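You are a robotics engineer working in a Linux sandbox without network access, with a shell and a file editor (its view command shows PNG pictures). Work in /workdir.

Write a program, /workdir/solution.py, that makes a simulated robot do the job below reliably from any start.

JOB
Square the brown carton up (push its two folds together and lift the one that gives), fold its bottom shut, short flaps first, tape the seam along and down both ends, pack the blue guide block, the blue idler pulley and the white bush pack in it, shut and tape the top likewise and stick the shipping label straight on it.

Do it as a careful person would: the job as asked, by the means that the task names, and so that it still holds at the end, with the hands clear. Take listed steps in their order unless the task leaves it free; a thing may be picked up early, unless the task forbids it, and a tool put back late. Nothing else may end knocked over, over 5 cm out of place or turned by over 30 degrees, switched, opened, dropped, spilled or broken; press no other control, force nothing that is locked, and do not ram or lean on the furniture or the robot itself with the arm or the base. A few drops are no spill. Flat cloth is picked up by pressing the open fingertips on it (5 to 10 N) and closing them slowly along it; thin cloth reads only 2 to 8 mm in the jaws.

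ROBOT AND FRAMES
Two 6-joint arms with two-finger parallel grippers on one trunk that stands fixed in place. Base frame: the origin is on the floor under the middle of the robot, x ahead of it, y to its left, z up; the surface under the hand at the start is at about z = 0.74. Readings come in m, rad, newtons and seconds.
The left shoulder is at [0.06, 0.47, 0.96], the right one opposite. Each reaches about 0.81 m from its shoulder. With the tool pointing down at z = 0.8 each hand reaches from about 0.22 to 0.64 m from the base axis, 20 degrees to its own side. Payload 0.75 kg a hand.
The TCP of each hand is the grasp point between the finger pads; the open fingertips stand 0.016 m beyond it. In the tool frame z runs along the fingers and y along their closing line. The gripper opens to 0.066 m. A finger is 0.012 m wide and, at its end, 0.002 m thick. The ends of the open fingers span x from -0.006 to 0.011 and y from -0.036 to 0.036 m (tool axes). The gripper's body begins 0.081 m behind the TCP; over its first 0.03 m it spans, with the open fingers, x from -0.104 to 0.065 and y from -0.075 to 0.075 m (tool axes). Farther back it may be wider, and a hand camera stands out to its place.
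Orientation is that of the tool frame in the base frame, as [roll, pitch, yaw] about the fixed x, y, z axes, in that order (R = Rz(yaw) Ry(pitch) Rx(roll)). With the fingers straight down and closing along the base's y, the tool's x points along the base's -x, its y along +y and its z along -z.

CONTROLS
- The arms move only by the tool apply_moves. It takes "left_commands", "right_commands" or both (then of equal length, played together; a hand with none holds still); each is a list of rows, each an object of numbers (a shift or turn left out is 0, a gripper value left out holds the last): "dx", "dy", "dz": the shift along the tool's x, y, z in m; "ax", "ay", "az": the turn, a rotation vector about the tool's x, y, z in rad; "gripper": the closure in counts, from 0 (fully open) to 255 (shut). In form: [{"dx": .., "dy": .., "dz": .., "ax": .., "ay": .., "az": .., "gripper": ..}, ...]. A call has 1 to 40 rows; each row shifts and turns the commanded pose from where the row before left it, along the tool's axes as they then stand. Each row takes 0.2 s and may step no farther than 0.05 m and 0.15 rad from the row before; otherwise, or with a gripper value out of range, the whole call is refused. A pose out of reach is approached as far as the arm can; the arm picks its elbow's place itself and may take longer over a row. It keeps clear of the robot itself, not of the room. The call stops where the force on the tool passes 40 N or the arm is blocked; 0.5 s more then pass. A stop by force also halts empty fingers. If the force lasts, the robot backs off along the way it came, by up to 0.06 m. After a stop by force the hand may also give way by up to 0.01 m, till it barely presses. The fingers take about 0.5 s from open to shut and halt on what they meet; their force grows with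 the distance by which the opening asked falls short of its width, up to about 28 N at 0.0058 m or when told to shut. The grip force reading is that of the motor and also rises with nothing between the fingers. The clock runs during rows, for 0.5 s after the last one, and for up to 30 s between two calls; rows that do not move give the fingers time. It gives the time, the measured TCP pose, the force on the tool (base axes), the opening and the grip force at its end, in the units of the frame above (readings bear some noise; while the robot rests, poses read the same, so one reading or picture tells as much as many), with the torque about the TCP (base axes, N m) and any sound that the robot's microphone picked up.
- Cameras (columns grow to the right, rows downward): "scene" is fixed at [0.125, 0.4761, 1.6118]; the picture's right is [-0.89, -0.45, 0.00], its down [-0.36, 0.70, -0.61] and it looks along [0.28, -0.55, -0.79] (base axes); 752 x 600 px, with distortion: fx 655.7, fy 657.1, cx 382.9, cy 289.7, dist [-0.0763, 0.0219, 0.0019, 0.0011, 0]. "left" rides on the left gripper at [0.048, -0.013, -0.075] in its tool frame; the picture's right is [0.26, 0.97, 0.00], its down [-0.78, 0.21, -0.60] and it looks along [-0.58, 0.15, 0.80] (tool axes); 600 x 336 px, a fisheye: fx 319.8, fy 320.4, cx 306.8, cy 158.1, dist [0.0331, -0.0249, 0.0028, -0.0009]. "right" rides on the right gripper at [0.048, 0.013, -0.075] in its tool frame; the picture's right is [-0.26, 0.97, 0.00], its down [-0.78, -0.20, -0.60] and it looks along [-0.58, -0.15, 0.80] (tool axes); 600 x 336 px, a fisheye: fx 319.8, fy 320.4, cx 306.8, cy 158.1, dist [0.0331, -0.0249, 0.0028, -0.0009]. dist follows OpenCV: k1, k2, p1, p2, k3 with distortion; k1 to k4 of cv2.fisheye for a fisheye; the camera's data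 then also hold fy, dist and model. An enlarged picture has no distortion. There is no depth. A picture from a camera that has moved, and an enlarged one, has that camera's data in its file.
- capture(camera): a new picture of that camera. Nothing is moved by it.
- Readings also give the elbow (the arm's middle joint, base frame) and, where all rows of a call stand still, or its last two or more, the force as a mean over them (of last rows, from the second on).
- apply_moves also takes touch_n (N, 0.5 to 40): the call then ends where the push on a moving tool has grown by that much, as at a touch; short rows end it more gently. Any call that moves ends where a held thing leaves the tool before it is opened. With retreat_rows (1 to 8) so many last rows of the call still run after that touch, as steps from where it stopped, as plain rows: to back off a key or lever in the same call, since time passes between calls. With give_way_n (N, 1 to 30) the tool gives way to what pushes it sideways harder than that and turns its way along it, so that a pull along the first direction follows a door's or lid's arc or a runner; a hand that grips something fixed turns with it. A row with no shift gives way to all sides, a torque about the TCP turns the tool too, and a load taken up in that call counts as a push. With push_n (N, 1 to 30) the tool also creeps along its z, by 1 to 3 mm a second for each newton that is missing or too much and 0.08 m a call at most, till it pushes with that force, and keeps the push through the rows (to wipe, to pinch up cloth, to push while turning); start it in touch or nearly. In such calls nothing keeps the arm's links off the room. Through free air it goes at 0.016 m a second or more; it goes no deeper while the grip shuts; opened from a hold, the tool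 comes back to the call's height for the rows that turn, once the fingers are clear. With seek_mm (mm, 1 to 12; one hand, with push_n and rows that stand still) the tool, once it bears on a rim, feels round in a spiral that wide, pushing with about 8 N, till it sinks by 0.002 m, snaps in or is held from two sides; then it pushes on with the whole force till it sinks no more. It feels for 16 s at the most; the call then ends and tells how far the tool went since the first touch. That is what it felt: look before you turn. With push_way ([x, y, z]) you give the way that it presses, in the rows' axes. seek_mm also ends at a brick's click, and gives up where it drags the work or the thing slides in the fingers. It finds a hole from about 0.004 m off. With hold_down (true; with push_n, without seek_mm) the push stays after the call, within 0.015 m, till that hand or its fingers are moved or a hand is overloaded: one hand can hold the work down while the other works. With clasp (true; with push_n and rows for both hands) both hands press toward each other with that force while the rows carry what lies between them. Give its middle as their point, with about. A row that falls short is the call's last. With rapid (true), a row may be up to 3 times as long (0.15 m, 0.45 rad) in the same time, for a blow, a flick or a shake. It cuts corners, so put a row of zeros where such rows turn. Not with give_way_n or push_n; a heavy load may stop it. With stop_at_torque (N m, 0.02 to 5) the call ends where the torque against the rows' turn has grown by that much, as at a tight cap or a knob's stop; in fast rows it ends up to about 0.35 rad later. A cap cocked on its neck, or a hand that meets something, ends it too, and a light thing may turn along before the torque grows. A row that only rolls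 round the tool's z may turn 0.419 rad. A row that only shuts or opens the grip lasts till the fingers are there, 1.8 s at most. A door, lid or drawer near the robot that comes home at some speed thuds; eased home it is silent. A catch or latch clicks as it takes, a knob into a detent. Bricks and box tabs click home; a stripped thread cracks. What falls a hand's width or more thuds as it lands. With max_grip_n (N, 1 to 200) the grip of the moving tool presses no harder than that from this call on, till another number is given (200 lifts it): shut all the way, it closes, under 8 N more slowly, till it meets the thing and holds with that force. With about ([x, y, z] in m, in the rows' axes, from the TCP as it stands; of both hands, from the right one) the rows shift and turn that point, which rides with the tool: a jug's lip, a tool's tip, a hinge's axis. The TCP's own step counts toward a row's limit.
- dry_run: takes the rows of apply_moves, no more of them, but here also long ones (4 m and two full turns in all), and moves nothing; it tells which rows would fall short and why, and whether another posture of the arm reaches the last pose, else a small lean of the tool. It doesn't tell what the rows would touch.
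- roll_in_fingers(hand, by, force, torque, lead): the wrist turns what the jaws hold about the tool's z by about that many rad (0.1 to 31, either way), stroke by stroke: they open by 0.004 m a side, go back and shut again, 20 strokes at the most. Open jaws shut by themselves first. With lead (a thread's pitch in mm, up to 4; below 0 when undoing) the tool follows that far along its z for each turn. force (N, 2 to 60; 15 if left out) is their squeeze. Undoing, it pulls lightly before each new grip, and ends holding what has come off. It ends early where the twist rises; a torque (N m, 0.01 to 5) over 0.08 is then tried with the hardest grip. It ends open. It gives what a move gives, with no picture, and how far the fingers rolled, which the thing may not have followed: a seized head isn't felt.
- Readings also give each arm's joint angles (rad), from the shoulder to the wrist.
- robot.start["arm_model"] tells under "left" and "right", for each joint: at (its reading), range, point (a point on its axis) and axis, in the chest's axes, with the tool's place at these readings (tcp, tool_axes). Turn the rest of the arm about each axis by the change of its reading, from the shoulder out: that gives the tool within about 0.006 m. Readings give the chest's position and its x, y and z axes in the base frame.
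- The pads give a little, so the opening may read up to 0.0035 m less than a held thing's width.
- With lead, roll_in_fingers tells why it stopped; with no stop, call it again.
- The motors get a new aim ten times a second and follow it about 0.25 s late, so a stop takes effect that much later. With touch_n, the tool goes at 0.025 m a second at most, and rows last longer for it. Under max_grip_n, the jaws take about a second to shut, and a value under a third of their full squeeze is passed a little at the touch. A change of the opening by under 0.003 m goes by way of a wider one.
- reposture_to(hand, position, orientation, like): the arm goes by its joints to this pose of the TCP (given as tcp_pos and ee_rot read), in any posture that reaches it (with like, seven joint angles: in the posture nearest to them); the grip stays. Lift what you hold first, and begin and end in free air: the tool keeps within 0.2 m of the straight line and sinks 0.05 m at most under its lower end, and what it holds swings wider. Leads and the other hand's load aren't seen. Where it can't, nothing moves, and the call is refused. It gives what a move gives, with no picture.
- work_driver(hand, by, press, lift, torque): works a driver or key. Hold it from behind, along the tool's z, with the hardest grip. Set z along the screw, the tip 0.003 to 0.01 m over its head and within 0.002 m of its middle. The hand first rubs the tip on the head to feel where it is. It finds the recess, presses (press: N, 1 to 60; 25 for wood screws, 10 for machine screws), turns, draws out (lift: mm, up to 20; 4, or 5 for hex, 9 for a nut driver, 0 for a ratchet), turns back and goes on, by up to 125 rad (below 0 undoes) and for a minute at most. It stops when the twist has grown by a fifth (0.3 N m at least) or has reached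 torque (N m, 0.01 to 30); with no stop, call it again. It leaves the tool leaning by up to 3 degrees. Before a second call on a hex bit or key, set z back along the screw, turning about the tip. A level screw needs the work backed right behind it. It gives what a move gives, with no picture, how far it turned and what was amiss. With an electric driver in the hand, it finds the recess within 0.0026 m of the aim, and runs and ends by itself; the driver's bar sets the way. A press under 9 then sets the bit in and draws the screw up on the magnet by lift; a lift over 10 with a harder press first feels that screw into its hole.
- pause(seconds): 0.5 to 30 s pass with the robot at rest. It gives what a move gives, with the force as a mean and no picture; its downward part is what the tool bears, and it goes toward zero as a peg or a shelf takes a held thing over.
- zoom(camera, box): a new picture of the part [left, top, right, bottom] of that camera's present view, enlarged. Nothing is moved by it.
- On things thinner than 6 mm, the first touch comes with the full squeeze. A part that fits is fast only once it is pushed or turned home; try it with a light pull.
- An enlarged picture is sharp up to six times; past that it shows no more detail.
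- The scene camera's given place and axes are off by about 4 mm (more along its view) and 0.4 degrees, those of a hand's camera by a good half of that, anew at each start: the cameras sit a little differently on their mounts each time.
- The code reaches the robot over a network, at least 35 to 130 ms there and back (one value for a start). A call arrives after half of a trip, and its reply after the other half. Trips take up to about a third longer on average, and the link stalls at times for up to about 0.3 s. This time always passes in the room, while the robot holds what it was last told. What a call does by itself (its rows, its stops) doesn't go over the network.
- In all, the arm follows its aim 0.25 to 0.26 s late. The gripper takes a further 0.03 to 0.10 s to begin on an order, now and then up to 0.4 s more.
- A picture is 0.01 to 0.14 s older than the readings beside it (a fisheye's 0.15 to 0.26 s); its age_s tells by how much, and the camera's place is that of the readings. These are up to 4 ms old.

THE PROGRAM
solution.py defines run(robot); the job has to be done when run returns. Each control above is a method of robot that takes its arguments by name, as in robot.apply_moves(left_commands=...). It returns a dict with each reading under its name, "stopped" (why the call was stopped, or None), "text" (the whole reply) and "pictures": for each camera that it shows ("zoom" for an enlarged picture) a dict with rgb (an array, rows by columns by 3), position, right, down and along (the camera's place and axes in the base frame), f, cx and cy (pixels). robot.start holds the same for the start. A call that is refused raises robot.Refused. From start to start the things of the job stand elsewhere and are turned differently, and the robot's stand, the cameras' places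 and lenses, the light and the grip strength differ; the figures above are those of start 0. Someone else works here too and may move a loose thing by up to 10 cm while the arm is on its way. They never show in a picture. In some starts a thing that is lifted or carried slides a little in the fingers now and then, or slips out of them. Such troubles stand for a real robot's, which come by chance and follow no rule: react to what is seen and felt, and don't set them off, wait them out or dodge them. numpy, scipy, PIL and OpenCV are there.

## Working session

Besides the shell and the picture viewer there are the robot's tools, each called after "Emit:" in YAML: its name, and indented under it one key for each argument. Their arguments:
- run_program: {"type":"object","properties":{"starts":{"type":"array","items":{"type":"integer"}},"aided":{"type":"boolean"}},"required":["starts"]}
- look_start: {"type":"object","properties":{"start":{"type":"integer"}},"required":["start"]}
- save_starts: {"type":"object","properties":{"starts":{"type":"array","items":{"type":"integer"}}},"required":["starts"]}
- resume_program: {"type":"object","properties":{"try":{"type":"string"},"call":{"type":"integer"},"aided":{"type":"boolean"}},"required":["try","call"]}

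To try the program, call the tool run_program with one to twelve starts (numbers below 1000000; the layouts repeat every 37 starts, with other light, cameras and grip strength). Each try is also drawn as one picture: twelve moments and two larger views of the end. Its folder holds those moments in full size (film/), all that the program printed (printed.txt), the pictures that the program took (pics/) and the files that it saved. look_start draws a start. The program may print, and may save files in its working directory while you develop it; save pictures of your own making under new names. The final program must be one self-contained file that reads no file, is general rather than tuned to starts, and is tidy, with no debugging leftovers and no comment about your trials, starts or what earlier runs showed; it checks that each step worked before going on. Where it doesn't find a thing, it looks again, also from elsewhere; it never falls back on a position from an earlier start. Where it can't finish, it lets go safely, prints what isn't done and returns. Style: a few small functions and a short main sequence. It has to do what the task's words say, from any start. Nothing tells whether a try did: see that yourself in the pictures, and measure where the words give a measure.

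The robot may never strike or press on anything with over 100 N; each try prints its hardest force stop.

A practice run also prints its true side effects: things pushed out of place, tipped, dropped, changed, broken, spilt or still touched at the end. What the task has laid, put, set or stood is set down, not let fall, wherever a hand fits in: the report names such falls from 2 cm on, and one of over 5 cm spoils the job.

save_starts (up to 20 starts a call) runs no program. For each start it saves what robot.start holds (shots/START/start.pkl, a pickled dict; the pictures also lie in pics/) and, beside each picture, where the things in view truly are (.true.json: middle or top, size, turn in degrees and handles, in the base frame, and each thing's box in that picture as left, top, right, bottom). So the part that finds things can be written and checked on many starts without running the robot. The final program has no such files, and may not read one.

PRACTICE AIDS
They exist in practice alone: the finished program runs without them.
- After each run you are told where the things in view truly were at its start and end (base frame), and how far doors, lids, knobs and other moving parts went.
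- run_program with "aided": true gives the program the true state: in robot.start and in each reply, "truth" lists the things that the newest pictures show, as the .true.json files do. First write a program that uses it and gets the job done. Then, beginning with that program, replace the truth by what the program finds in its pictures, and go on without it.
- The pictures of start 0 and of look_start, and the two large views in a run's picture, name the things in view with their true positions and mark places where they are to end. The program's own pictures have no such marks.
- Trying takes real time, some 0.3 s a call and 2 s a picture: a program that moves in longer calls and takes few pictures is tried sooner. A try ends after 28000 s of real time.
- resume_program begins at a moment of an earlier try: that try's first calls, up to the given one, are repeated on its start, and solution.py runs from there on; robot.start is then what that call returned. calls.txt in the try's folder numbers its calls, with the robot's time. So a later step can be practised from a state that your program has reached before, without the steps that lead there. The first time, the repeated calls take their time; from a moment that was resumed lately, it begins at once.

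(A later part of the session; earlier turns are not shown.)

```bash
cd /workdir && wc -l src/*.py && cat src/e_gun.py
```

```text
  482 src/a_core.py
  202 src/b_vision.py
  207 src/c_bench.py
  160 src/d_goods.py
  137 src/e_gun.py
  176 src/f_erect.py
  112 src/g_flaps.py
  126 src/h_tape.py
   84 src/i_pack.py
   77 src/j_label.py
   42 src/z_main.py
 1805 total
# ------------------------------------------------------------------ the tape gun

GUN_GRIP = Pose(vec(-0.07, -0.027, 0.005), pointing(0, 47, 180))
GUN_HOLD = Pose(vec(-0.063, -0.027, 0.007), pointing(0, 42, 180))
GUN_MASS_CENTRE, GUN_WEIGHT = vec(0.0, -0.015, 0.029), 4.4
GUN_PARK, GUN_SPOT = Place(0.52, -0.61, 0), Place(0.45, -0.52, 0)


def gun_pose(grip, roller, axes, force=ZERO, speed=SLOW):
    """The hand's pose that puts the gun's roller at a point, bears the gun and presses the roller with a force."""
    to_tip, weight = axes @ (grip.tip - ROLLER), GUN_WEIGHT * Z
    twist = np.cross(force, to_tip) + np.cross(axes @ (GUN_MASS_CENTRE - grip.tip), weight)
    return Pose(roller + to_tip, axes @ grip.axes, SHUT, force + weight, twist, speed)


def gun_over(place, grip, height, speed=SLOW):
    return gun_pose(grip, place.to_world(ROLLER) + height * Z, place.axes, speed=speed)


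def has_gun(arm):
    return 0.012 < arm.gap < 0.03


def gun_grasp(arm, place):
    """The grasp on the handle, swung a little if the wrist's limits ask for it; None if it is out of reach."""
    grasp = gripping(place, GUN_GRIP).but(gap=0.05)
    swung = [grasp.but(axes=turn(Z, swing) @ grasp.axes) for swing in (0, 3, -3, 6, -6, 9, -9, 12, -12)]
    return next((pose for pose in swung if arm.reaches(pose, pose.but(0.12 * Z))), None)


def find_gun(bench):
    """How and where the gun lies, seen from close by if possible."""
    def close_by(shapes):
        place = bench.places[GUN.name]
        return identify(bench.look_closely(bench.right, place.at(-0.05), 0.34), shapes, place, 0.04, 20)

    sighting = close_by([GUN._replace(proof=0.65)])
    if not sighting:
        sighting = bench.find(SHAPES[GUN.name], 0.7, 180)
        sighting = close_by(SHAPES[GUN.name]) or sighting
    bench.places[GUN.name] = sighting[1]
    return sighting


def by_roll(shape, place):
    """Ways up and down that take a gun on its edge by the roll and lay it over onto its plate."""
    side = np.sign(shape.roll)
    for lean, yaw in itertools.product((0, 20, -20, 40, -40), (0, 180)):
        grip = Pose(vec(0, -0.004 * side, 0.054), pointing(yaw, 90 + lean)).backed(0.024)
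        over = turn(X, -42 * side)
        up = gripping(place, grip)
        down = gripping(GUN_SPOT.shifted(0, -0.06 * side), Pose(over @ grip.tip + 0.019 * Z, over @ grip.axes))
        yield [up, up.but(0.05 * Z)], [down.but(0.06 * Z), down]


def by_handle(shape, place):
    """Ways that hang the gun up by the end of its handle and lay it down again, nose first, plate underneath."""
    def at(place, side, yaw, lean, angle):
        return Pose(place.at(0.11, -0.027 * side, 0.012) - place.axes @ turn(Y, angle) @ (0.275 - 0.015 * sin(angle), 0, 0),
                    pointing(place.yaw + yaw, 90 + lean))

    for lean, yaw, turned in itertools.product((0, 20, -20, 40, -40), (0, 180), (20, -20)):
        up, spot = at(place, cos(shape.roll), yaw, lean, 0), GUN_SPOT._replace(yaw=turned)
        down = [at(spot, 1, yaw + shape.roll, -20 * cos(yaw + shape.roll), angle) for angle in range(75, -1, -15)]
        yield [up, up.but(0.08 * Z)], [down[0].but(0.06 * Z), *down]


def by_roller(shape, place):
    """Ways that draw the gun by its roller past the front of the robot, so that its handle comes within reach."""
    for yaw in range(0, 360, 30):
        up = Pose(place.at(ROLLER[0], ROLLER[1] * cos(shape.roll), 0.025), pointing(yaw, 90))
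        down = up._replace(tip=GUN_SPOT.at(-0.1, 0, 0.028))
        yield [up, up.but(0.006 * Z)], [down]


def fetch_gun(bench, shape, place):
    """Bring a gun that lies awkwardly to where it can be gripped for use."""
    def merit(ways):
        room = clearance(ways[0][0].to_world(hand_points(OPEN)), obstacles(bench, GUN))
        return all(arm.reaches(*way) for way in ways), min(room, 0.005)

    arm, kinds = bench.right, [by_roll] if abs(shape.roll) == 90 else [by_handle, by_roller]
    up, down = max(((within_reach(arm, up, most=lean), down) for kind in kinds for lean in (0, 30)
                    for up, down in kind(shape, place)), key=merit)
    grasp = up[0].but(gap=OPEN, speed=SLOW)
    bench.perform({arm: [overhead(arm, grasp.backed(0.06), 0.08), grasp.backed(0.06)]}, bench.headroom)
    bench.settle(arm)
    bench.move({arm: [grasp, *(pose.but(gap=SHUT, speed=SLOW) for pose in [grasp] * 3 + up)]})
    if arm.gap > 0.012:
        bench.perform({arm: [pose.but(speed=SLOW) for pose in down]}, down[0].tip[2])
    away = arm.aim.backed(0.06, gap=OPEN)
    bench.move({arm: [arm.aim.but(gap=OPEN)] * 2 + [away, overhead(arm, away, 0.08)]})
    bench.places[GUN.name] = GUN_SPOT


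def take_gun(bench):
    arm = bench.right
    for _ in range(9):
        shape, place = find_gun(bench)
        grasp = gun_grasp(arm, place)
        if shape.roll or not grasp or abs(place.yaw) > 50 or clearance(grasp.to_world(HAND_BODY), obstacles(bench, GUN)) < 0.01:
            fetch_gun(bench, shape, place)
            continue
        bench.perform({arm: [grasp.but(0.12 * Z), grasp.but(0.05 * Z), grasp.but(speed=SLOW)]}, bench.headroom)
        bench.move({arm: [grasp.but(gap=SHUT)] * 4 + [gun_over(place, GUN_GRIP, 0.06).but(axes=grasp.axes)]})
        if has_gun(arm):
            return
        bench.move({arm: [grasp.but(0.12 * Z)]})
    raise Failed("the tape gun cannot be picked up")


def lay_gun(bench, place):
    arm, down = bench.right, gun_grasp(bench.right, place) or gripping(place, GUN_GRIP).but(gap=0.05)
    above = gun_over(place, GUN_GRIP, 0.06).but(axes=down.axes)
    bench.travel({arm: [above, down]}, above.tip[2])
    if has_gun(arm):
        bench.move({arm: [above.but(-0.03 * Z), down.but(gap=SHUT, speed=CREEP)]})
        bench.move({arm: [arm.aim.slack(gap=0.05)] * 2 + [down.but(0.06 * Z, speed=SLOW), down.but(0.12 * Z)]})
    bench.places[GUN.name] = place


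def put_gun(bench, goal):
    """See to it that the gun lies at the goal."""
    for _ in range(6):
        if has_gun(bench.right):
            lay_gun(bench, goal)
        shape, place = find_gun(bench)
        if not shape.roll and place.is_near(goal, 0.025, 18):
            return
        take_gun(bench)
    raise Failed("the tape gun cannot be put in its place")


def make_room(bench):
    clear_goods(bench)
    if bench.places[GUN.name].to_world(GUN.corners)[:, 1].max() > GUN_PARK.y + 0.07:
        put_gun(bench, GUN_PARK)
```

```bash
cd /workdir && cat src/a_core.py
```

```text
"""Erect, tape, pack, close and label a carton with two soft arms.

Lengths are in metres, forces in newtons, joint angles in radians and all other
angles in degrees. The arms are springs, so a force is exerted by aiming beyond
the point of contact by as much as the joints give under that force.
"""
import contextlib
import itertools
import re
from typing import NamedTuple

import cv2
import numpy as np
from scipy.ndimage import map_coordinates
from scipy.optimize import least_squares
from scipy.spatial import ConvexHull
from scipy.spatial.transform import Rotation


class Failed(Exception):
    """A step cannot be finished."""


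# ------------------------------------------------------------------ geometry

X, Y, Z = np.eye(3)
ZERO = np.zeros(3)
TABLE = 0.74


def vec(*numbers):
    return np.array(numbers, float)


def norm(v):
    return np.linalg.norm(v, axis=-1)


def unit(v):
    return v / norm(v)[..., None]


def sin(angle):
    return np.sin(np.radians(angle))


def cos(angle):
    return np.cos(np.radians(angle))


def wrap(angle, period=360):
    return (angle + period / 2) % period - period / 2


def bearing(v):
    return np.degrees(np.arctan2(v[1], v[0]))


def rotation(vector):
    return cv2.Rodrigues(np.asarray(vector, float))[0]


def rotation_vector(matrix):
    return Rotation.from_matrix(matrix).as_rotvec()


def turn(axis, angle):
    return rotation(axis * np.radians(angle))


def pointing(heading, dip, roll=0):
    """Tool axes with the fingers dipped below a heading; at roll 0 the camera is underneath."""
    return turn(Z, heading) @ turn(Y, 90 + dip) @ turn(Z, roll)


def frame(z, towards_x):
    y = unit(np.cross(z, towards_x))
    return np.column_stack([np.cross(y, unit(z)), y, unit(z)])


def cuboid(xs, ys, zs):
    return np.array(list(itertools.product(xs, ys, zs)), float)


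def cylinder(x, y, radius, zs):
    return np.array([(x + radius * cos(a), y + radius * sin(a), z) for a in range(0, 360, 18) for z in zs])


def clearance(points, solids):
    """The least distance of the points from any of the convex solids."""
    return min(((points @ faces[:, :3].T + faces[:, 3]).max(axis=1).min()
                for faces in (ConvexHull(solid).equations for solid in solids)), default=1.0)


def gap_between(one, other):
    """The distance between the footprints of two convex solids; below zero where they overlap."""
    ways = np.array([turn(Z, angle) @ X for angle in range(0, 360, 3)]).T
    return ((one @ ways).min(axis=0) - (other @ ways).max(axis=0)).max()


class Place(NamedTuple):
    """A frame that stands on the table."""
    x: float
    y: float
    yaw: float

    @property
    def axes(self):
        return turn(Z, self.yaw)

    def at(self, x=0.0, y=0.0, z=0.0):
        return self.to_world(vec(x, y, z))

    def shifted(self, x, y):
        return Place(*self.at(x, y)[:2], self.yaw)

    def to_world(self, points):
        return points @ self.axes.T + (self.x, self.y, TABLE)

    def to_local(self, points):
        return (points - (self.x, self.y, TABLE)) @ self.axes

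    def is_near(self, other, distance, angle):
        return norm(self.at() - other.at()) < distance and abs(wrap(self.yaw - other.yaw)) < angle

    def clear_of(self, solid, corners, room, shift):
        """The place, moved by as much of a shift as gives a thing with these corners room beside the solid."""
        options = [self.shifted(*(share * vec(*shift))) for share in np.linspace(0, 1, 7)]
        return next((place for place in options if gap_between(place.to_world(corners), solid) > room), options[-1])

    def towards(self, other, share):
        return Place(*(self + share * vec(other.x - self.x, other.y - self.y, wrap(other.yaw - self.yaw))))


# ------------------------------------------------------------------ the arms

UPPER_ARM, ELBOW_CRANK, FOREARM, HAND = np.hypot(0.3, 0.06), np.arctan2(0.06, 0.3), 0.3, 0.2158
TIP_BEYOND_TCP, STRAIGHT_WRIST, ACROSS_CHEST = 0.016, 0.14, 1.7
JOINT_LOW = vec(-3.054, -1.815, 0.46, -3.054, -1.832, -3.054)
JOINT_HIGH = vec(3.054, 1.221, 3.106, 3.054, 2.199, 3.054)
STIFFNESS = vec(78, 265, 200, 100, 250, 10.4)
FRICTION = vec(0.002, 0.011, 0.007, 0.003, 0.003, 0.003)
SAG = vec(0, 0.007, 0.005, 0, 0, 0)
HAND_BODY = np.vstack([cuboid((-0.02, 0.02), np.linspace(-0.075, 0.075, 7), (-0.094, -0.119)),
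                       cuboid((-0.104, -0.08, -0.055), (-0.022, 0.022), (-0.121, -0.156)),
                       cuboid([0.065], (-0.03, 0.03), [-0.085])])
STAND_FRONT, STAND_TOP = 0.19, 0.86
OPEN, SHUT = 0.066, 0.0
FAST, SLOW, CREEP = 0.18, 0.07, 0.035
ROW_TIME, ROW_SHIFT, ROW_TURN, ROWS_PER_CALL = 0.2, 0.046, 0.14, 40


class Pose(NamedTuple):
    """A waypoint: fingertips, tool axes, jaw opening, the force and moment to exert, and the speed."""
    tip: np.ndarray
    axes: np.ndarray
    gap: float = None
    push: np.ndarray = ZERO
    twist: np.ndarray = ZERO
    speed: float = FAST

    def but(self, shift=ZERO, **changes):
        return self._replace(tip=self.tip + shift, **changes)

    def slack(self, shift=ZERO, **changes):
        return self.but(shift, push=ZERO, twist=ZERO, **changes)

    def backed(self, distance, **changes):
        return self.slack(-distance * self.axes[:, 2], **changes)

    def towards(self, goal, share):
        swing = rotation(share * rotation_vector(self.axes.T @ goal.axes))
        return Pose(self.tip + share * (goal.tip - self.tip), self.axes @ swing,
                    self.gap if goal.gap is None else goal.gap,
                    self.push + share * (goal.push - self.push), self.twist + share * (goal.twist - self.twist))

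    def to_world(self, points):
        return self.tip + points @ self.axes.T

    def meets_stand(self):
        return any(x < STAND_FRONT and z < STAND_TOP for x, _, z in self.to_world(HAND_BODY))

    def rows_to(self, goal):
        way = max(norm(goal.tip - self.tip), 0.25 * norm(rotation_vector(self.axes.T @ goal.axes)),
                  0.002 * norm(goal.push - self.push))
        return int(way / goal.speed / ROW_TIME) + (1 if goal.gap in (None, self.gap) else 2)


def joint_legs(start, goal):
    """Small steps between two postures: one leg, or the two before and after the wrist bends the other way.

    An arm swings to or from its parking place across the chest only while it is folded.
    """
    first = vec(goal[0], *start[1:]) if abs(start[0]) > ACROSS_CHEST else start
    last = vec(start[0], *goal[1:]) if abs(goal[0]) > ACROSS_CHEST else goal
    legs = [(start, first, last, goal)]
    if start[4] * goal[4] < 0:
        before, after = (vec(*(first + last)[:4] / 2, np.copysign(0.3, end[4]), (first + last)[5] / 2) for end in (start, goal))
        legs = [(start, first, before), (after, last, goal)]
    return [np.vstack([leg[0], *(np.linspace(a, b, int(norm(b - a) / 0.13) + 2)[1:] for a, b in zip(leg, leg[1:]) if a is not b)])
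            for leg in legs]


class Arm:
    """Kinematics of one arm, its latest readings and what it was last told."""

    def __init__(self, name, side, reply):
        self.name, self.side = name, side
        self.shoulder = vec(0.06, 0.47 * side, 0.96)
        self.joint_error = np.zeros(6)
        self.camera_error = np.zeros(6)
        self.sent_gap = OPEN
        self.read(reply)
        self.forget_aim()

    def read(self, reply):
        self.read_joints = self.mirror * np.delete(reply[self.name + "_joint angles"], 2)
        self.read_tcp = np.array(reply[self.name + "_tcp_pos"])
        self.read_axes = Rotation.from_euler("xyz", reply[self.name + "_ee_rot"]).as_matrix()
        self.gap = reply[self.name + "_opening"]
        self.force = np.array(reply[self.name + "_force"])

    @property
    def mirror(self):
        return vec(-self.side, 1, 1, -self.side, 1, -self.side)

    @property
    def joints(self):
        return self.read_joints + self.joint_error

    @property
    def pose(self):
        return self.forward(self.joints)

    def forget_sent(self):
        """After a stop or a change of posture the robot aims about where it stands."""
        self.sent, self.sent_joints, self.arrivals = Pose(self.read_tcp, self.read_axes), self.read_joints, 0

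    def review_sent(self):
        """Rows are relative, so what the robot aims at shows only in where the free arm comes to rest."""
        self.arrivals = min(self.arrivals + 1, 6)
        self.sent = self.sent.towards(self.tcp(self.read_joints - SAG + FRICTION * self.drag), 1 / self.arrivals)

    def forget_aim(self):
        self.forget_sent()
        self.drag = np.zeros(6)
        self.aim_here()

    def aim_here(self):
        self.aim, self.aim_joints, self.trim = self.pose.but(gap=self.sent_gap), self.joints, ZERO

    def skeleton(self, joints):
        """Shoulder, elbow, wrist and fingertips, and the tool axes."""
        upper = rotation(Z * joints[0]) @ rotation(Y * joints[1])
        fore = upper @ rotation(Y * joints[2])
        axes = fore @ rotation(Z * joints[3]) @ rotation(Y * joints[4]) @ rotation(Z * joints[5])
        links = [self.shoulder, upper @ (0.06, 0, 0.3), FOREARM * fore[:, 2], HAND * axes[:, 2]]
        return np.cumsum(links, axis=0), axes

    def forward(self, joints):
        points, axes = self.skeleton(joints)
        return Pose(points[3], axes)

    def postures(self, pose):
        """Joint angles for the pose with the wrist either way round; none where it is too far."""
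        wrist = pose.tip - HAND * pose.axes[:, 2] - self.shoulder
        span = norm(wrist)
        if span > UPPER_ARM + FOREARM - 0.002:
            return []
        waist = np.arctan2(wrist[1], wrist[0])
        lean = (np.arctan2(norm(wrist[:2]), wrist[2]) - ELBOW_CRANK
                - np.arccos((UPPER_ARM ** 2 + span ** 2 - FOREARM ** 2) / (2 * UPPER_ARM * span)))
        elbow = np.pi + ELBOW_CRANK - np.arccos((UPPER_ARM ** 2 + FOREARM ** 2 - span ** 2) / (2 * UPPER_ARM * FOREARM))
        rest = (rotation(Z * waist) @ rotation(Y * (lean + elbow))).T @ pose.axes
        twist, spin = np.arctan2(rest[1, 2], rest[0, 2]), np.arctan2(rest[2, 1], -rest[2, 0])
        bend = np.arccos(np.clip(rest[2, 2], -1, 1))
        return [vec(waist, lean, elbow, twist, bend, spin),
                vec(waist, lean, elbow, wrap(twist + np.pi, 2 * np.pi), -bend, wrap(spin + np.pi, 2 * np.pi))]

    def inverse(self, pose, near):
        options = [near + wrap(joints - near, 2 * np.pi) for joints in self.postures(pose)]
        return min(options, key=lambda joints: np.abs(joints - near).sum(), default=None)

    def margin(self, joints):
        """How far the joints are from their limits."""
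        if joints is None:
            return -1.0
        return min((joints - self.joint_error - JOINT_LOW).min(), (JOINT_HIGH - joints + self.joint_error).min())

    def posture_for(self, poses, bent=STRAIGHT_WRIST):
        """The posture at the first pose from which all the others are reached best, or None."""
        way = [a.towards(b, share) for a, b in zip(poses, poses[1:]) for share in (0.25, 0.5, 0.75, 1)]
        if any(pose.meets_stand() for pose in poses):
            return None
        best, best_score = None, -np.inf
        for first in self.postures(poses[0]):
            joints, margin = first, self.margin(first)
            for pose in way:
                if margin > 0:
                    joints = self.inverse(pose, joints)
                    margin = -1 if joints is None else min(margin, self.margin(joints), abs(joints[4]) - bent)
            score = min(margin, 0.3) - 0.01 * np.abs(first - self.aim_joints).sum()
            if margin > 0.03 and score > best_score:
                best, best_score = first, score
        return best

    def reaches(self, *poses):
        return self.posture_for(poses) is not None

    def radial(self, point, dip, swing=0, roll=0):
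        """Tool axes that point away from the shoulder, the way in which the arm is stiffest."""
        return pointing(bearing(point - self.shoulder) + swing, dip, roll)

    def give(self, joints, pose):
        """How far the joints give when the tool exerts the pose's force and moment."""
        (shoulder, elbow, wrist, tip), axes = self.skeleton(joints)
        hinge, fore = rotation(Z * joints[0]) @ Y, unit(wrist - elbow)
        spindles = np.array([Z, hinge, hinge, fore, rotation(fore * joints[3]) @ hinge, axes[:, 2]])
        levers = tip - np.array([shoulder, shoulder, elbow, wrist, wrist, wrist])
        return np.sum(spindles * (np.cross(levers, pose.push) + pose.twist), axis=1) / STIFFNESS

    def order(self, pose, joints=None):
        """Take the pose as the next aim; give the joint readings and the opening to ask for."""
        if joints is None:
            joints = self.inverse(pose.but(self.trim), self.aim_joints)
        if self.margin(joints) < -0.02:
            raise Failed(f"the {self.name} hand cannot reach {pose.tip.round(3)}")
        self.drag = np.clip(self.drag + (joints - self.aim_joints) / 0.004, -1, 1)
        self.aim, self.aim_joints = pose, joints
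        asked = joints - self.joint_error - SAG + FRICTION * self.drag + self.give(joints, pose)
        return np.clip(asked, JOINT_LOW + 0.005, JOINT_HIGH - 0.005), pose.gap

    def tcp(self, joints):
        return self.forward(joints).backed(TIP_BEYOND_TCP)

    def rows_needed(self, start, goal):
        for count in itertools.count(int(np.abs(goal - start).max() / 0.25) + 1):
            poses = [self.tcp(joints) for joints in np.linspace(start, goal, count + 1)]
            if all(norm(b.tip - a.tip) < ROW_SHIFT and norm(rotation_vector(a.axes.T @ b.axes)) < ROW_TURN
                   for a, b in zip(poses, poses[1:])):
                return count

    def row(self, joints, gap):
        """The row of apply_moves that takes the commanded pose on to these joint readings."""
        pose = self.tcp(joints)
        step = np.r_[self.sent.axes.T @ (pose.tip - self.sent.tip), rotation_vector(self.sent.axes.T @ pose.axes)]
        row = dict(zip(("dx", "dy", "dz", "ax", "ay", "az"), step.round(7).tolist()))
        row["gripper"] = float(255 * (1 - gap / OPEN))
        self.sent, self.sent_joints, self.sent_gap = pose, joints, gap
        return row

    def halt_at(self, joints, gap, fell_short):
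        """A row out of reach ends a call; the robot goes on aiming at that row, as far as it can."""
        self.row(self.read_joints - SAG + self.give(self.joints, self.aim) if fell_short else joints, gap)
        self.aim, self.aim_joints = self.pose.but(gap=gap, push=self.aim.push, twist=self.aim.twist), self.joints

    def raised(self, joints, height):
        while self.forward(joints).tip[2] < height and joints[1] > -1.5:
            joints = joints - vec(0, 0.01, 0, 0, 0, 0)
        return joints

    def legs_to(self, poses, over):
        """Swing joint by joint to the first pose, with the fingertips above a height on the way."""
        goal = self.posture_for(poses, STRAIGHT_WRIST * self.reaches(*poses))
        if goal is None:
            raise Failed(f"the {self.name} hand cannot work at {poses[-1].tip.round(3)}")
        legs = [[self.raised(joints, over) for joints in leg] for leg in joint_legs(self.aim_joints, goal)]
        legs[-1].append(goal)
        gap, self.trim = self.aim.gap if poses[0].gap is None else poses[0].gap, ZERO
        return [[self.order(self.forward(joints).but(gap=gap), joints) for joints in leg] for leg in legs]


class Rig:
    """Both arms, moved together. A plan maps each arm that moves to its waypoints."""

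    def __init__(self, robot):
        self.robot = robot
        self.left, self.right = self.arms = Arm("left", 1, robot.start), Arm("right", -1, robot.start)
        self.heard = ""

    def other(self, arm):
        return self.right if arm is self.left else self.left

    def call(self, control, **arguments):
        reply = getattr(self.robot, control)(**arguments)
        if "left_tcp_pos" in reply:
            for arm in self.arms:
                arm.read(reply)
        self.heard += str(reply.get("heard", ""))
        return reply

    def ran_on(self, reply, moved):
        """Whether a move ran without a stop. A stop slackens both arms, so a resting one presses anew."""
        if reply["stopped"]:
            pressing = {arm: [arm.aim] for arm in self.arms if arm not in moved and arm.aim.push.any()}
            for arm in self.arms:
                arm.forget_aim()
            if pressing:
                self.move(pressing)
        return not reply["stopped"]

    def send(self, steps):
        """One call of apply_moves; say whether it ran to its end."""
        reply = self.call("apply_moves", **{arm.name + "_commands": [arm.row(*step) for step in own]
                                            for arm, own in steps.items()})
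        short = {key.split()[0]: int(re.search(r"\d+", text)[0]) for key, text in reply.items() if "out of reach" in key}
        if short:
            for arm, own in steps.items():
                arm.halt_at(*own[min(short.values()) - 1], arm.name in short)
        return self.ran_on(reply, steps) and not short

    def play(self, orders):
        """Cut the arms' orders into rows and send them; say whether they ran to the end."""
        steps = {arm: [(arm.sent_joints, arm.sent_gap)] for arm in orders}
        for index in range(max(map(len, orders.values()), default=0)):
            now = {arm: (steps[arm][-1][0], *own[min(index, len(own) - 1)]) for arm, own in orders.items()}
            count = max(arm.rows_needed(start, joints) for arm, (start, joints, _) in now.items())
            for arm, (start, joints, gap) in now.items():
                steps[arm] += [(between, gap) for between in np.linspace(start, joints, count + 1)[1:]]
        for first in range(1, max(map(len, steps.values()), default=0), ROWS_PER_CALL):
            if not self.send({arm: own[first:first + ROWS_PER_CALL] for arm, own in steps.items()}):
                return False
        for arm in orders:
            arm.aim_joints = arm.inverse(arm.forward(arm.aim_joints), arm.joints)
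        return True

    def move(self, plan):
        """Go in straight lines through the waypoints, the arms in step with each other."""
        orders = {arm: [] for arm in plan}
        for index in range(max(map(len, plan.values()))):
            legs = {arm: (arm.aim, poses[min(index, len(poses) - 1)]) for arm, poses in plan.items()}
            count = max(start.rows_to(goal) for start, goal in legs.values())
            for arm, (start, goal) in legs.items():
                orders[arm] += [arm.order(start.towards(goal, (row + 1) / count)) for row in range(count)]
        return self.play(orders)

    def reposture(self, arm, joints, gap):
        """Go by the joints to these readings; rows cannot take the wrist through straight."""
        pose = arm.tcp(joints)
        try:
            reply = self.call("reposture_to", hand=arm.name, position=pose.tip.tolist(),
                              orientation=Rotation.from_matrix(pose.axes).as_euler("xyz").tolist(),
                              like=np.insert(arm.mirror * joints, 2, 0).tolist())
        except self.robot.Refused:
            return self.play({arm: [(joints, gap)]})
        arm.forget_sent()
        return self.ran_on(reply, [arm])

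    def travel(self, plan, over):
        """Go through the air to the first waypoints, in postures that suit the following ones."""
        for _ in range(3):
            legs = {arm: arm.legs_to(poses, over) for arm, poses in plan.items()}
            later = {arm: own[1] for arm, own in legs.items() if own[1:]}
            if self.play({arm: own[0] for arm, own in legs.items()}) and (
                    not later or all(self.reposture(arm, *leg[0]) for arm, leg in later.items()) and self.play(later)):
                for arm in plan:
                    if not plan[arm][0].push.any():
                        arm.review_sent()
                return
            over += 0.03
        raise Failed("an arm was stopped on its way")

    def perform(self, plan, over):
        self.travel(plan, over)
        return self.move({arm: poses[1:] for arm, poses in plan.items()})

    def settle(self, arm):
        """Trim away what the joints' friction leaves between the tool and its aim; say whether the tool is free."""
        for _ in range(3):
            miss = arm.aim.tip - arm.pose.tip
            if 0.0015 < norm(miss) < 0.02:
                arm.trim = arm.trim + 0.8 * miss
                self.move({arm: [arm.aim]})
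        return norm(arm.aim.tip - arm.pose.tip) < 0.01

    def bear(self, arm, way):
        """Trim the aim along a push to where the tool meets something, so that the force is as meant."""
        arm.trim = np.clip((arm.pose.tip - arm.aim.tip) @ way, -0.014, 0.014) * way
        self.move({arm: [arm.aim]})

    def wait(self, seconds):
        self.call("pause", seconds=seconds)
```

```bash
cd /workdir && cat src/b_vision.py src/c_bench.py
```

```text
# ------------------------------------------------------------------ the things

HALF_LENGTH, HALF_WIDTH, WALL, FLAP, CARD = 0.12, 0.085, 0.101, 0.085, 0.0035
FOLD, FLAT_SIDE, SLOT = HALF_LENGTH + HALF_WIDTH, WALL / 2 + FLAP, HALF_LENGTH - HALF_WIDTH
LABEL_HEIGHT = 0.075
ROLLER = vec(0.11, -0.061, 0.029)


class Thing(NamedTuple):
    """Something to look for: its colour, its convex parts, and the merit and share of marking that prove it."""
    name: str
    colour: str
    solids: list
    proof: float = 0.6
    marking: float = 0
    roll: float = 0

    @property
    def corners(self):
        return np.vstack(self.solids)

    @property
    def size(self):
        return np.ptp(self.corners, axis=0)

    def tipped(self, roll, pitch=0):
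        """The thing as it rests on another of its sides."""
        solids = [(solid - self.size * Z / 2) @ (turn(Y, pitch) @ turn(X, roll)).T for solid in self.solids]
        lowest = np.vstack(solids)[:, 2].min()
        return self._replace(solids=[solid - lowest * Z for solid in solids], roll=roll)


BLOCK = Thing("guide block", "blue", [cuboid((-0.052, 0.052), (-0.026, 0.026), (0, 0.028))])
PULLEY = Thing("idler pulley", "blue", [cylinder(0, 0, 0.027, (0, 0.026))])
PACK = Thing("bush pack", "pale", [cuboid((-0.035, 0.035), (-0.0225, 0.0225), (0, 0.03))])
GOODS = BLOCK, PULLEY, PACK
LABEL = Thing("label", "white", [cuboid((-0.057, 0.057), (-0.038, 0.038), [LABEL_HEIGHT])])
FLAT = Thing("carton", "card", [cuboid((-FLAT_SIDE, FLAT_SIDE), (-0.203, 0.203), (0.002, 0.011))], 0.4)
ROLL = cylinder(0, 0, 0.054, (0.005, 0.053))
GUN = Thing("tape gun", "gun", [ROLL, cuboid((-0.188, -0.06), (-0.038, -0.016), (0.014, 0.044))], 0.45, 0.1)
UNDER_PLATE = GUN._replace(solids=[ROLL[ROLL[:, 1] > 0.01], np.minimum(GUN.solids[1], (-0.083, 1, 1))])
SHAPES = {BLOCK.name: [BLOCK, BLOCK.tipped(90)],
          PULLEY.name: [PULLEY, PULLEY.tipped(90)],
          PACK.name: [PACK, PACK.tipped(90), PACK.tipped(90, 90)],
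          GUN.name: [GUN, UNDER_PLATE.tipped(180), GUN.tipped(90, -6), GUN.tipped(-90, -21)]}


def lying_tube(angle):
    """The carton opened by an angle, in the frame in which it lay flat."""
    lower = cuboid((-FLAT_SIDE, FLAT_SIDE), (-SLOT, FOLD), [0.002])
    return Thing("carton", "card", [np.vstack([lower, lower + 2 * HALF_WIDTH * vec(0, -cos(angle), sin(angle))])], 0.4)


def standing_box(top, short, far, near):
    """The carton on end, with its upper short flaps and each long one folded in by these angles."""
    def side(xs, ys, inwards, angle):
        hinge = cuboid(xs, ys, [top])
        return cuboid(xs, ys, (0, top)), np.vstack([hinge, hinge + FLAP * (sin(angle) * inwards + cos(angle) * Z)])

    width, length = (vec(-1, 1) * (half + 0.7 * CARD) for half in (HALF_WIDTH, HALF_LENGTH))
    bottom = [cuboid(width, length, [0])] if top < WALL + FLAP else []
    return Thing("carton", "card", [*side(width, length[1:], -Y, short), *side(width, length[:1], Y, short),
                                    *side(width[1:], length, -X, far), *side(width[:1], length, X, near), *bottom], 0.4)


# ------------------------------------------------------------------ vision

def tones(picture):
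    """Brightness, warmth and yellowness; shade changes only the first."""
    red, green, blue = np.log(cv2.GaussianBlur(picture["rgb"].astype(np.float32), (0, 0), 1) + 4).transpose(2, 0, 1)
    return green, red - blue, 2 * green - red - blue


def table_tint(picture):
    """Warmth and yellowness of the table top as this camera renders them."""
    light, warm, yellow = tones(picture)
    plain = (np.abs(yellow - np.median(yellow)) < 0.15) & (light > 3.3)
    brown = plain & (warm > np.percentile(warm[plain], 93) - 0.2)
    return vec(np.median(warm[brown]), np.percentile(yellow[brown], 33))


def colour_maps(picture, tint):
    """For each colour 1 where it shows, more at a marking, -1 where it does not and 0 where the robot may hide it."""
    light, warm, yellow = tones(picture)
    warm, yellow = warm - tint[0], yellow - tint[1]
    brown = np.abs(warm) < 0.22
    light = light - np.median(light[brown & (np.abs(yellow) < 0.04)])
    grey = (np.abs(warm + 0.62) < 0.36) & (np.abs(yellow) < 0.25)
    hidden = cv2.morphologyEx(grey.astype(np.uint8), cv2.MORPH_OPEN, np.ones((7, 7))) > 0
    green = (yellow > 0.35) & (np.abs(warm + 0.8) < 0.4)
    tape, red = (yellow > 0.2) & (warm > 0.25), (yellow < -0.4) & (warm > 0.1)
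    white = cv2.morphologyEx((grey & (light > 0.6)).astype(np.uint8), cv2.MORPH_CLOSE, np.ones((5, 5))) > 0
    elsewhere = np.where(hidden, 0.0, -1.0)
    return {"light": light,
            "warm": warm,
            "yellow": yellow,
            "shown": 1.0 - hidden,
            "table": 1.0 * (brown & (np.abs(yellow) < 0.06) & (light < 0.35)),
            "card": np.where((warm > -0.22) & ~tape, np.clip(yellow / 0.045 - 1, -1, 1), 0),
            "blue": np.where(warm < -1.2, 1, elsewhere),
            "pale": np.where(green, 3, np.where(grey & (light > -0.3), 1, elsewhere)),
            "white": np.where(white, 1.0, -1.0),
            "tape": 1.0 * tape,
            "gun": np.where(red, 2, np.where(tape, 1, elsewhere))}


class View:
    """A picture, and where its camera truly was."""

    def __init__(self, picture, tint, arm=None):
        self.picture, self.arm, self.maps = picture, arm, colour_maps(picture, tint)
        self.mount = np.array(picture["position"]), np.column_stack([picture[k] for k in ("right", "down", "along")])
        if arm:
            self.read_joints = arm.read_joints
            self.mount = (arm.read_axes.T @ (self.mount[0] - arm.read_tcp) - TIP_BEYOND_TCP * Z,
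                          arm.read_axes.T @ self.mount[1])

    def correct(self, scene_error):
        (position, axes), error = self.mount, self.arm.camera_error if self.arm else scene_error
        self.position, self.axes = position + axes @ error[:3], axes @ rotation(error[3:])
        if self.arm:
            tool = self.arm.forward(self.read_joints + self.arm.joint_error)
            self.position, self.axes = tool.to_world(self.position), tool.axes @ self.axes
        return self

    def project(self, points):
        lens, k = self.picture, self.picture["dist"]
        x, y, z = np.moveaxis((points - self.position) @ self.axes, -1, 0)
        if lens.get("model") == "fisheye":
            off = np.hypot(x, y) + 1e-9
            angle = np.arctan2(off, z)
            gain = angle * np.polyval([*k[::-1], 1], np.minimum(angle, 1.4) ** 2) / off
            u, v = x * gain, y * gain
        else:
            x, y = x / z, y / z
            square = x * x + y * y
            gain = 1 + k[0] * square + k[1] * square ** 2 + 2 * (k[2] * y + k[3] * x)
            u, v = x * gain + k[3] * square, y * gain + k[2] * square
        return np.array([v * lens["fy"] + lens["cy"], u * lens["f"] + lens["cx"]])

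    def sample(self, colour, points):
        return map_coordinates(self.maps[colour], self.project(points), order=1, output=np.float32)

    def blank(self, colour, solid):
        """Take no notice of a colour where the solid stands."""
        cv2.fillConvexPoly(self.maps[colour], cv2.convexHull(self.project(solid)[::-1].T.astype(np.int32)), 0)

    def along_rays(self, points, height):
        """Where the lines of sight through the points are at this height."""
        rays = points - self.position
        return self.position + rays * ((height - self.position[2]) / rays[..., 2])[..., None]


def level_grid(centre, half, cell):
    steps = np.arange(-half, half + 1) * cell
    return centre + np.stack([*np.meshgrid(steps, steps), np.zeros((steps.size, steps.size))], axis=-1)


def silhouette(view, thing, place, centre, half, cell):
    """The cells of a level grid that the thing covers in the view, and a rim around them."""
    inside = np.zeros((2 * half + 1, 2 * half + 1), np.float32)
    for solid in thing.solids:
        cells = (view.along_rays(place.to_world(solid), centre[2]) - centre)[:, :2] / cell + half
        cv2.fillConvexPoly(inside, cv2.convexHull(np.round(cells * 16).astype(np.int32)), 1, shift=4)
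    width = half // 10 * 2 + 1
    return inside, cv2.dilate(inside, cv2.getStructuringElement(cv2.MORPH_ELLIPSE, (width, width))) - inside


def match(view, thing, place, reach, yaws, half):
    """Slide and turn the thing's silhouette over the view; give the best place, its merit and the cell size."""
    centre = place.at(z=thing.corners[:, 2].mean())
    turned = np.vstack([place._replace(yaw=yaw).to_world(thing.corners) for yaw in yaws])
    cell = 1.15 * np.abs(view.along_rays(turned, centre[2]) - centre).max() / half
    slack = int(reach / cell) + 1
    patch = view.sample(thing.colour, level_grid(centre, half + slack, cell))
    results, rim_weight = [], 3 if reach > 0.1 else 1
    for yaw in yaws:
        inside, rim = silhouette(view, thing, place._replace(yaw=yaw), centre, half, cell)
        _, score, _, (column, row) = cv2.minMaxLoc(cv2.matchTemplate(patch, inside - rim_weight * rim, cv2.TM_CCORR))
        window = patch[row:row + len(inside), column:column + len(inside)]
        plain = np.clip(3 * cv2.blur(np.minimum(window, 1), (7, 7)), -1, 1)
        merit = np.average(plain, weights=inside) - np.average(plain > 0.6, weights=rim)
        merit *= np.average(window > 1, weights=inside) >= thing.marking
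        results.append((score, merit, Place(place.x + (column - slack) * cell, place.y + (row - slack) * cell, yaw)))
    _, merit, place = max(results)
    return place, merit, cell


def locate(view, thing, place, reach, swing):
    """Find the thing within a reach and a swing of a place. Merit 1 is a whole, clean outline."""
    for half, step, next_swing in (20, 10, swing), (30, 6, 8), (60, 2, 2.5), (120, 0.5, 0):
        yaws = place.yaw + step * np.arange(-(swing // step), swing // step + 1)
        place, merit, cell = match(view, thing, place, reach, yaws, half)
        reach, swing = 4 * cell, min(swing, next_swing)
    return place._replace(yaw=wrap(place.yaw)), merit


def identify(view, shapes, place, reach, swing):
    """The shape that fits the view best and its place, or None."""
    sightings = [(shape, *locate(view, shape, place, reach, swing)) for shape in shapes if view]
    proven = [(shape, seen, merit) for shape, seen, merit in sightings if merit > shape.proof]
    return max(proven, key=lambda sighting: sighting[2])[:2] if proven else None
# ------------------------------------------------------------------ the bench

HIGH, PARKED = 1.0, 1.05
MIDDLE = Place(0.45, -0.15, 0)
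WHOLE_TABLE = cuboid((0.32, 0.6), (-0.55, -0.33, -0.1, 0.1, 0.3), [TABLE])


def folded(arm, waist):
    return Pose(vec(*arm.shoulder[:2], PARKED) + 0.27 * turn(Z, waist) @ X, pointing(waist, 90), OPEN)


def is_folded(arm, waist):
    return norm(folded(arm, waist).tip - arm.aim.tip) < 0.015


def sight_clearance(arm, joints, eye, points):
    """How far the arm stays from the lines of sight to the points."""
    bones = arm.skeleton(joints)[0]
    body = np.linspace(bones[:-1], bones[1:], 6).reshape(-1, 1, 3)
    return norm(body - np.linspace(eye, points, 30).reshape(-1, 3)).min()


def eye_pose(arm, eye, target, roll):
    """The pose in which the hand's camera is at the eye and sees the target between the open fingers."""
    sight = unit(target - eye)
    axes = turn(sight, roll) @ frame(sight, target - arm.shoulder + Z) @ frame(vec(-0.72, 0.19 * arm.side, 0.66), -X).T
    return Pose(eye - axes @ (0.048, -0.013 * arm.side, -0.091), axes, OPEN)


class Bench(Rig):
    """The robot with its cameras, and where things were last seen."""

    def __init__(self, robot):
        super().__init__(robot)
        pictures = robot.start["pictures"]
        self.tints = {name: table_tint(picture) for name, picture in pictures.items()}
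        self.scene_eye, self.scene_error = np.array(pictures["scene"]["position"]), np.zeros(6)
        self.places, self.carton = {}, FLAT
        self.gun_home = self.table_front = self.table_left = self.load = None

    @property
    def headroom(self):
        """The height at which the fingertips pass over everything on the table."""
        return TABLE + max(0.14, self.carton.size[2] + 0.045)

    def look(self, arm=None):
        """A view from the arm's camera, or else from the scene camera."""
        name = arm.name if arm else "scene"
        self.wait(0.6)
        picture = self.call("capture", camera=name)["pictures"][name]
        return View(picture, self.tints[name], arm).correct(self.scene_error)

    def fold_up(self, *arms):
        """Take the arms up and out of each other's way."""
        self.travel({arm: [folded(arm, 0)] for arm in arms if not is_folded(arm, np.degrees(arm.joints[0]))}, PARKED)

    def stand_clear(self, points):
        """Fold both arms up where they hide none of the points from the scene camera."""
        def merit(arm, waist):
            joints = arm.posture_for([folded(arm, waist)])
            room = sight_clearance(arm, joints, self.scene_eye, points)
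            return min(room, 0.09) - 0.003 * abs(joints[0] - arm.joints[0])

        waists = {arm: max(arm.side * vec(-105, -20, 0, 10, 40), key=lambda waist: merit(arm, waist)) for arm in self.arms}
        self.travel({arm: [folded(arm, waist)] for arm, waist in waists.items() if not is_folded(arm, waist)}, PARKED)

    def look_closely(self, arm, target, height, rolls=(0, 40, -40, 90, -90), aside=0, back=0.05):
        """A view of the target from the arm's camera, or None where the arm cannot bring it there."""
        home = turn(Z, bearing(arm.shoulder - target)) @ X
        for nearer, roll in itertools.product(np.arange(0, 0.5, 0.04), rolls):
            pose = eye_pose(arm, target + back * turn(Z, aside) @ home + nearer * home + height * Z, target, roll)
            joints = arm.posture_for([pose])
            if joints is not None and 0.25 < abs(joints[4]) < 1.9 and pose.tip[0] < 0.58 and pose.tip[1] > -0.62:
                self.travel({arm: [pose]}, HIGH)
                return self.look(arm)
        return None

    def views_of(self, points):
        """The scene with the arms out of it, then the table spot by spot from their cameras."""
        self.stand_clear(points)
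        yield self.look()
        middle = points.mean(axis=0)
        for target in middle, *sorted(WHOLE_TABLE, key=lambda spot: norm(spot - middle)):
            arm = min(self.arms, key=lambda arm: norm(arm.shoulder - target))
            self.fold_up(self.other(arm))
            yield self.look_closely(arm, target, 0.38)

    def find(self, shapes, reach, swing):
        """Which of its shapes a thing has now and where it is, sought around where it was."""
        name, place = shapes[0].name, self.places[shapes[0].name]
        for view in self.views_of(place.to_world(shapes[0].corners)):
            if view and name != FLAT.name:
                view.blank(shapes[0].colour, self.places[FLAT.name].to_world(self.carton.corners))
            sighting = identify(view, shapes, place, reach, swing)
            if sighting:
                self.places[name] = sighting[1]
                return sighting
        raise Failed(f"the {name} is not to be seen")


# ------------------------------------------------------------------ calibration

def flat_outline():
    """Points on the edges of the flat carton's upper layer, and the outward normals there."""
    short, long, crease = FLAT_SIDE - CARD, FLAT_SIDE, WALL / 2
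    end, near, far = FOLD - CARD, SLOT + 0.0045, SLOT - 0.0045
    edges = [((0, FOLD), (crease, FOLD), Y), ((crease, end), (short, end), Y), ((short, end), (short, near), X),
             ((short, near), (crease, near), -Y), ((crease, far), (long, far), Y), ((long, far), (long, -end), X),
             ((long, -end), (crease, -end), -Y), ((crease, -FOLD), (0, -FOLD), -Y)]
    half = np.array([((x, y, np.interp(y, (SLOT, FOLD), (0.013, 0.0075))) + 0.0012 * normal, normal)
                     for a, b, normal in edges for x, y in np.linspace(a, b, int(norm(vec(*a) - b) / 0.008))[1:-1]])
    return np.concatenate([half, half * (-1, 1, 1)]).swapaxes(0, 1)


OUTLINE, OUTWARD = flat_outline()
VIEWPOINTS = [(0.34, -130, 0, 0), (0.29, -75, -40, 0.2), (0.4, -25, 40, 0),
              (0.29, 25, 0, 0.3), (0.38, 75, 40, 0.2), (0.31, 130, -20, 0)]
JOINT_SPREAD = vec(0.02, 0.017, 0.016, 0.055, 0.017, 0.03)
CAMERA_SPREAD = vec(0.004, 0.004, 0.007, 0.007, 0.007, 0.007)
ERROR_SPREAD = np.r_[np.tile(np.r_[JOINT_SPREAD, 0.55 * CAMERA_SPREAD], 2), CAMERA_SPREAD, 0.1, 0.1, 20]


def edge_rays(view, place, reach):
    """Which outline points show as edges near where the place puts them, and the camera's rays to them."""
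    points, normals = place.to_world(OUTLINE), OUTWARD @ place.axes.T
    probes = points + np.linspace(-reach, reach, 60)[:, None, None] * normals

    def beyond(colour, distance):
        return view.sample(colour, probes + distance * normals)

    if reach > 0.015:
        drop = sum(beyond("card", -distance) - beyond("card", distance) for distance in (0.002, 0.005, 0.008)) - 4
    else:
        drop = np.exp(beyond("light", -0.002)) - np.exp(beyond("light", 0.002)) - 0.15
        drop *= (beyond("card", -0.005) > -0.3) & (np.sum(unit(view.position - points) * normals, axis=1) < 0.35)
    edges = probes[drop.argmax(axis=0), np.arange(len(points))]
    good = (drop.max(axis=0) > 0) & (view.sample("shown", edges + 0.006 * normals) > 0.9)
    return good, (edges[good] - view.position) @ view.axes


def fit_errors(bench, views, place):
    """Find the joint and camera errors that make all views agree on the flat carton; say whether they do."""
    def adopt(scaled):
        errors = scaled * ERROR_SPREAD
        for arm, own in zip(bench.arms, errors[:24].reshape(2, 12)):
            arm.joint_error, arm.camera_error = own[:6], own[6:]
        bench.scene_error = errors[24:30]
        for view in views:
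            view.correct(bench.scene_error)
        return Place(*(errors[30:] + place))

    def misses(scaled):
        now, lengths = adopt(scaled), []
        for view, (good, rays) in zip(views, sightings):
            hits = now.to_local(view.along_rays(view.position + rays @ view.axes.T, TABLE + OUTLINE[good, 2]))
            lengths.append(np.sum((hits - OUTLINE[good]) * OUTWARD[good], axis=1))
        return np.concatenate(lengths)

    def cost(scaled):
        miss = misses(scaled)
        return np.r_[miss / np.sqrt(1 + np.abs(miss) / (0.2 * reach)) / 0.002, scaled]

    scaled = np.zeros(len(ERROR_SPREAD))
    for reach in 0.03, 0.02, 0.01, 0.005:
        seen = adopt(scaled)
        sightings = [edge_rays(view, locate(view, FLAT, seen, 0.09, 12)[0] if reach > 0.025 else seen, reach) for view in views]
        scaled = least_squares(cost, scaled, ftol=1e-4).x
    bench.places[FLAT.name] = adopt(scaled)
    return np.percentile(np.abs(misses(scaled)), 75) < 0.0016 and np.percentile([good.mean() for good, _ in sightings], 25) > 0.25


def find_flat(bench, reach):
    """The flat carton, with its y towards the fold that is nearer to the slots in its upper side."""
    (_, place), view = bench.find([FLAT], reach, 90), bench.look()
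    slots = vec(*(cuboid((-0.12, -0.1, -0.08, 0.08, 0.1, 0.12), [y], [0.012]) for y in np.arange(0.02, 0.05, 0.001)))
    bench.places[FLAT.name] = min(place, place._replace(yaw=wrap(place.yaw + 180)),
                                  key=lambda turned: view.sample("light", turned.to_world(slots)).mean(axis=1).min())
    return bench.places[FLAT.name]


def match_tints(bench, arm, views, scene):
    """Take the table's tint in a hand's camera from the spots where the scene camera sees it bare."""
    grid = level_grid(MIDDLE.at(), 50, 0.01)
    bare = grid[cv2.blur(scene.sample("table", grid), (7, 7)) > 0.7]
    warm, yellow, shown = (np.concatenate([view.sample(key, bare) for view in views]) for key in ("warm", "yellow", "shown"))
    plain = (shown > 0.9) & (np.abs(warm) < 0.25)
    bench.tints[arm.name] += vec(np.median(warm[plain]), np.median(yellow[plain]))
    for view in views:
        view.maps = colour_maps(view.picture, bench.tints[arm.name])


def calibrate(bench):
    """Learn where the hands and cameras truly are by looking at the flat carton from many sides."""
    bench.places[FLAT.name] = MIDDLE
    for twist in 0, 25, -25:
        place, views = find_flat(bench, 0.4), [bench.look()]
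        for arm in bench.arms:
            own = list(filter(None, [bench.look_closely(arm, place.at(), height, roll + twist + vec(0, 20, -20), aside, back)
                                     for height, roll, aside, back in VIEWPOINTS]))
            match_tints(bench, arm, own, views[0])
            views += own
            bench.fold_up(arm)
        if find_flat(bench, 0.2).is_near(place, 0.005, 2) and fit_errors(bench, views, place):
            for arm in bench.arms:
                arm.aim_here()
            return
    raise Failed("the cameras do not agree on the flat carton")
```

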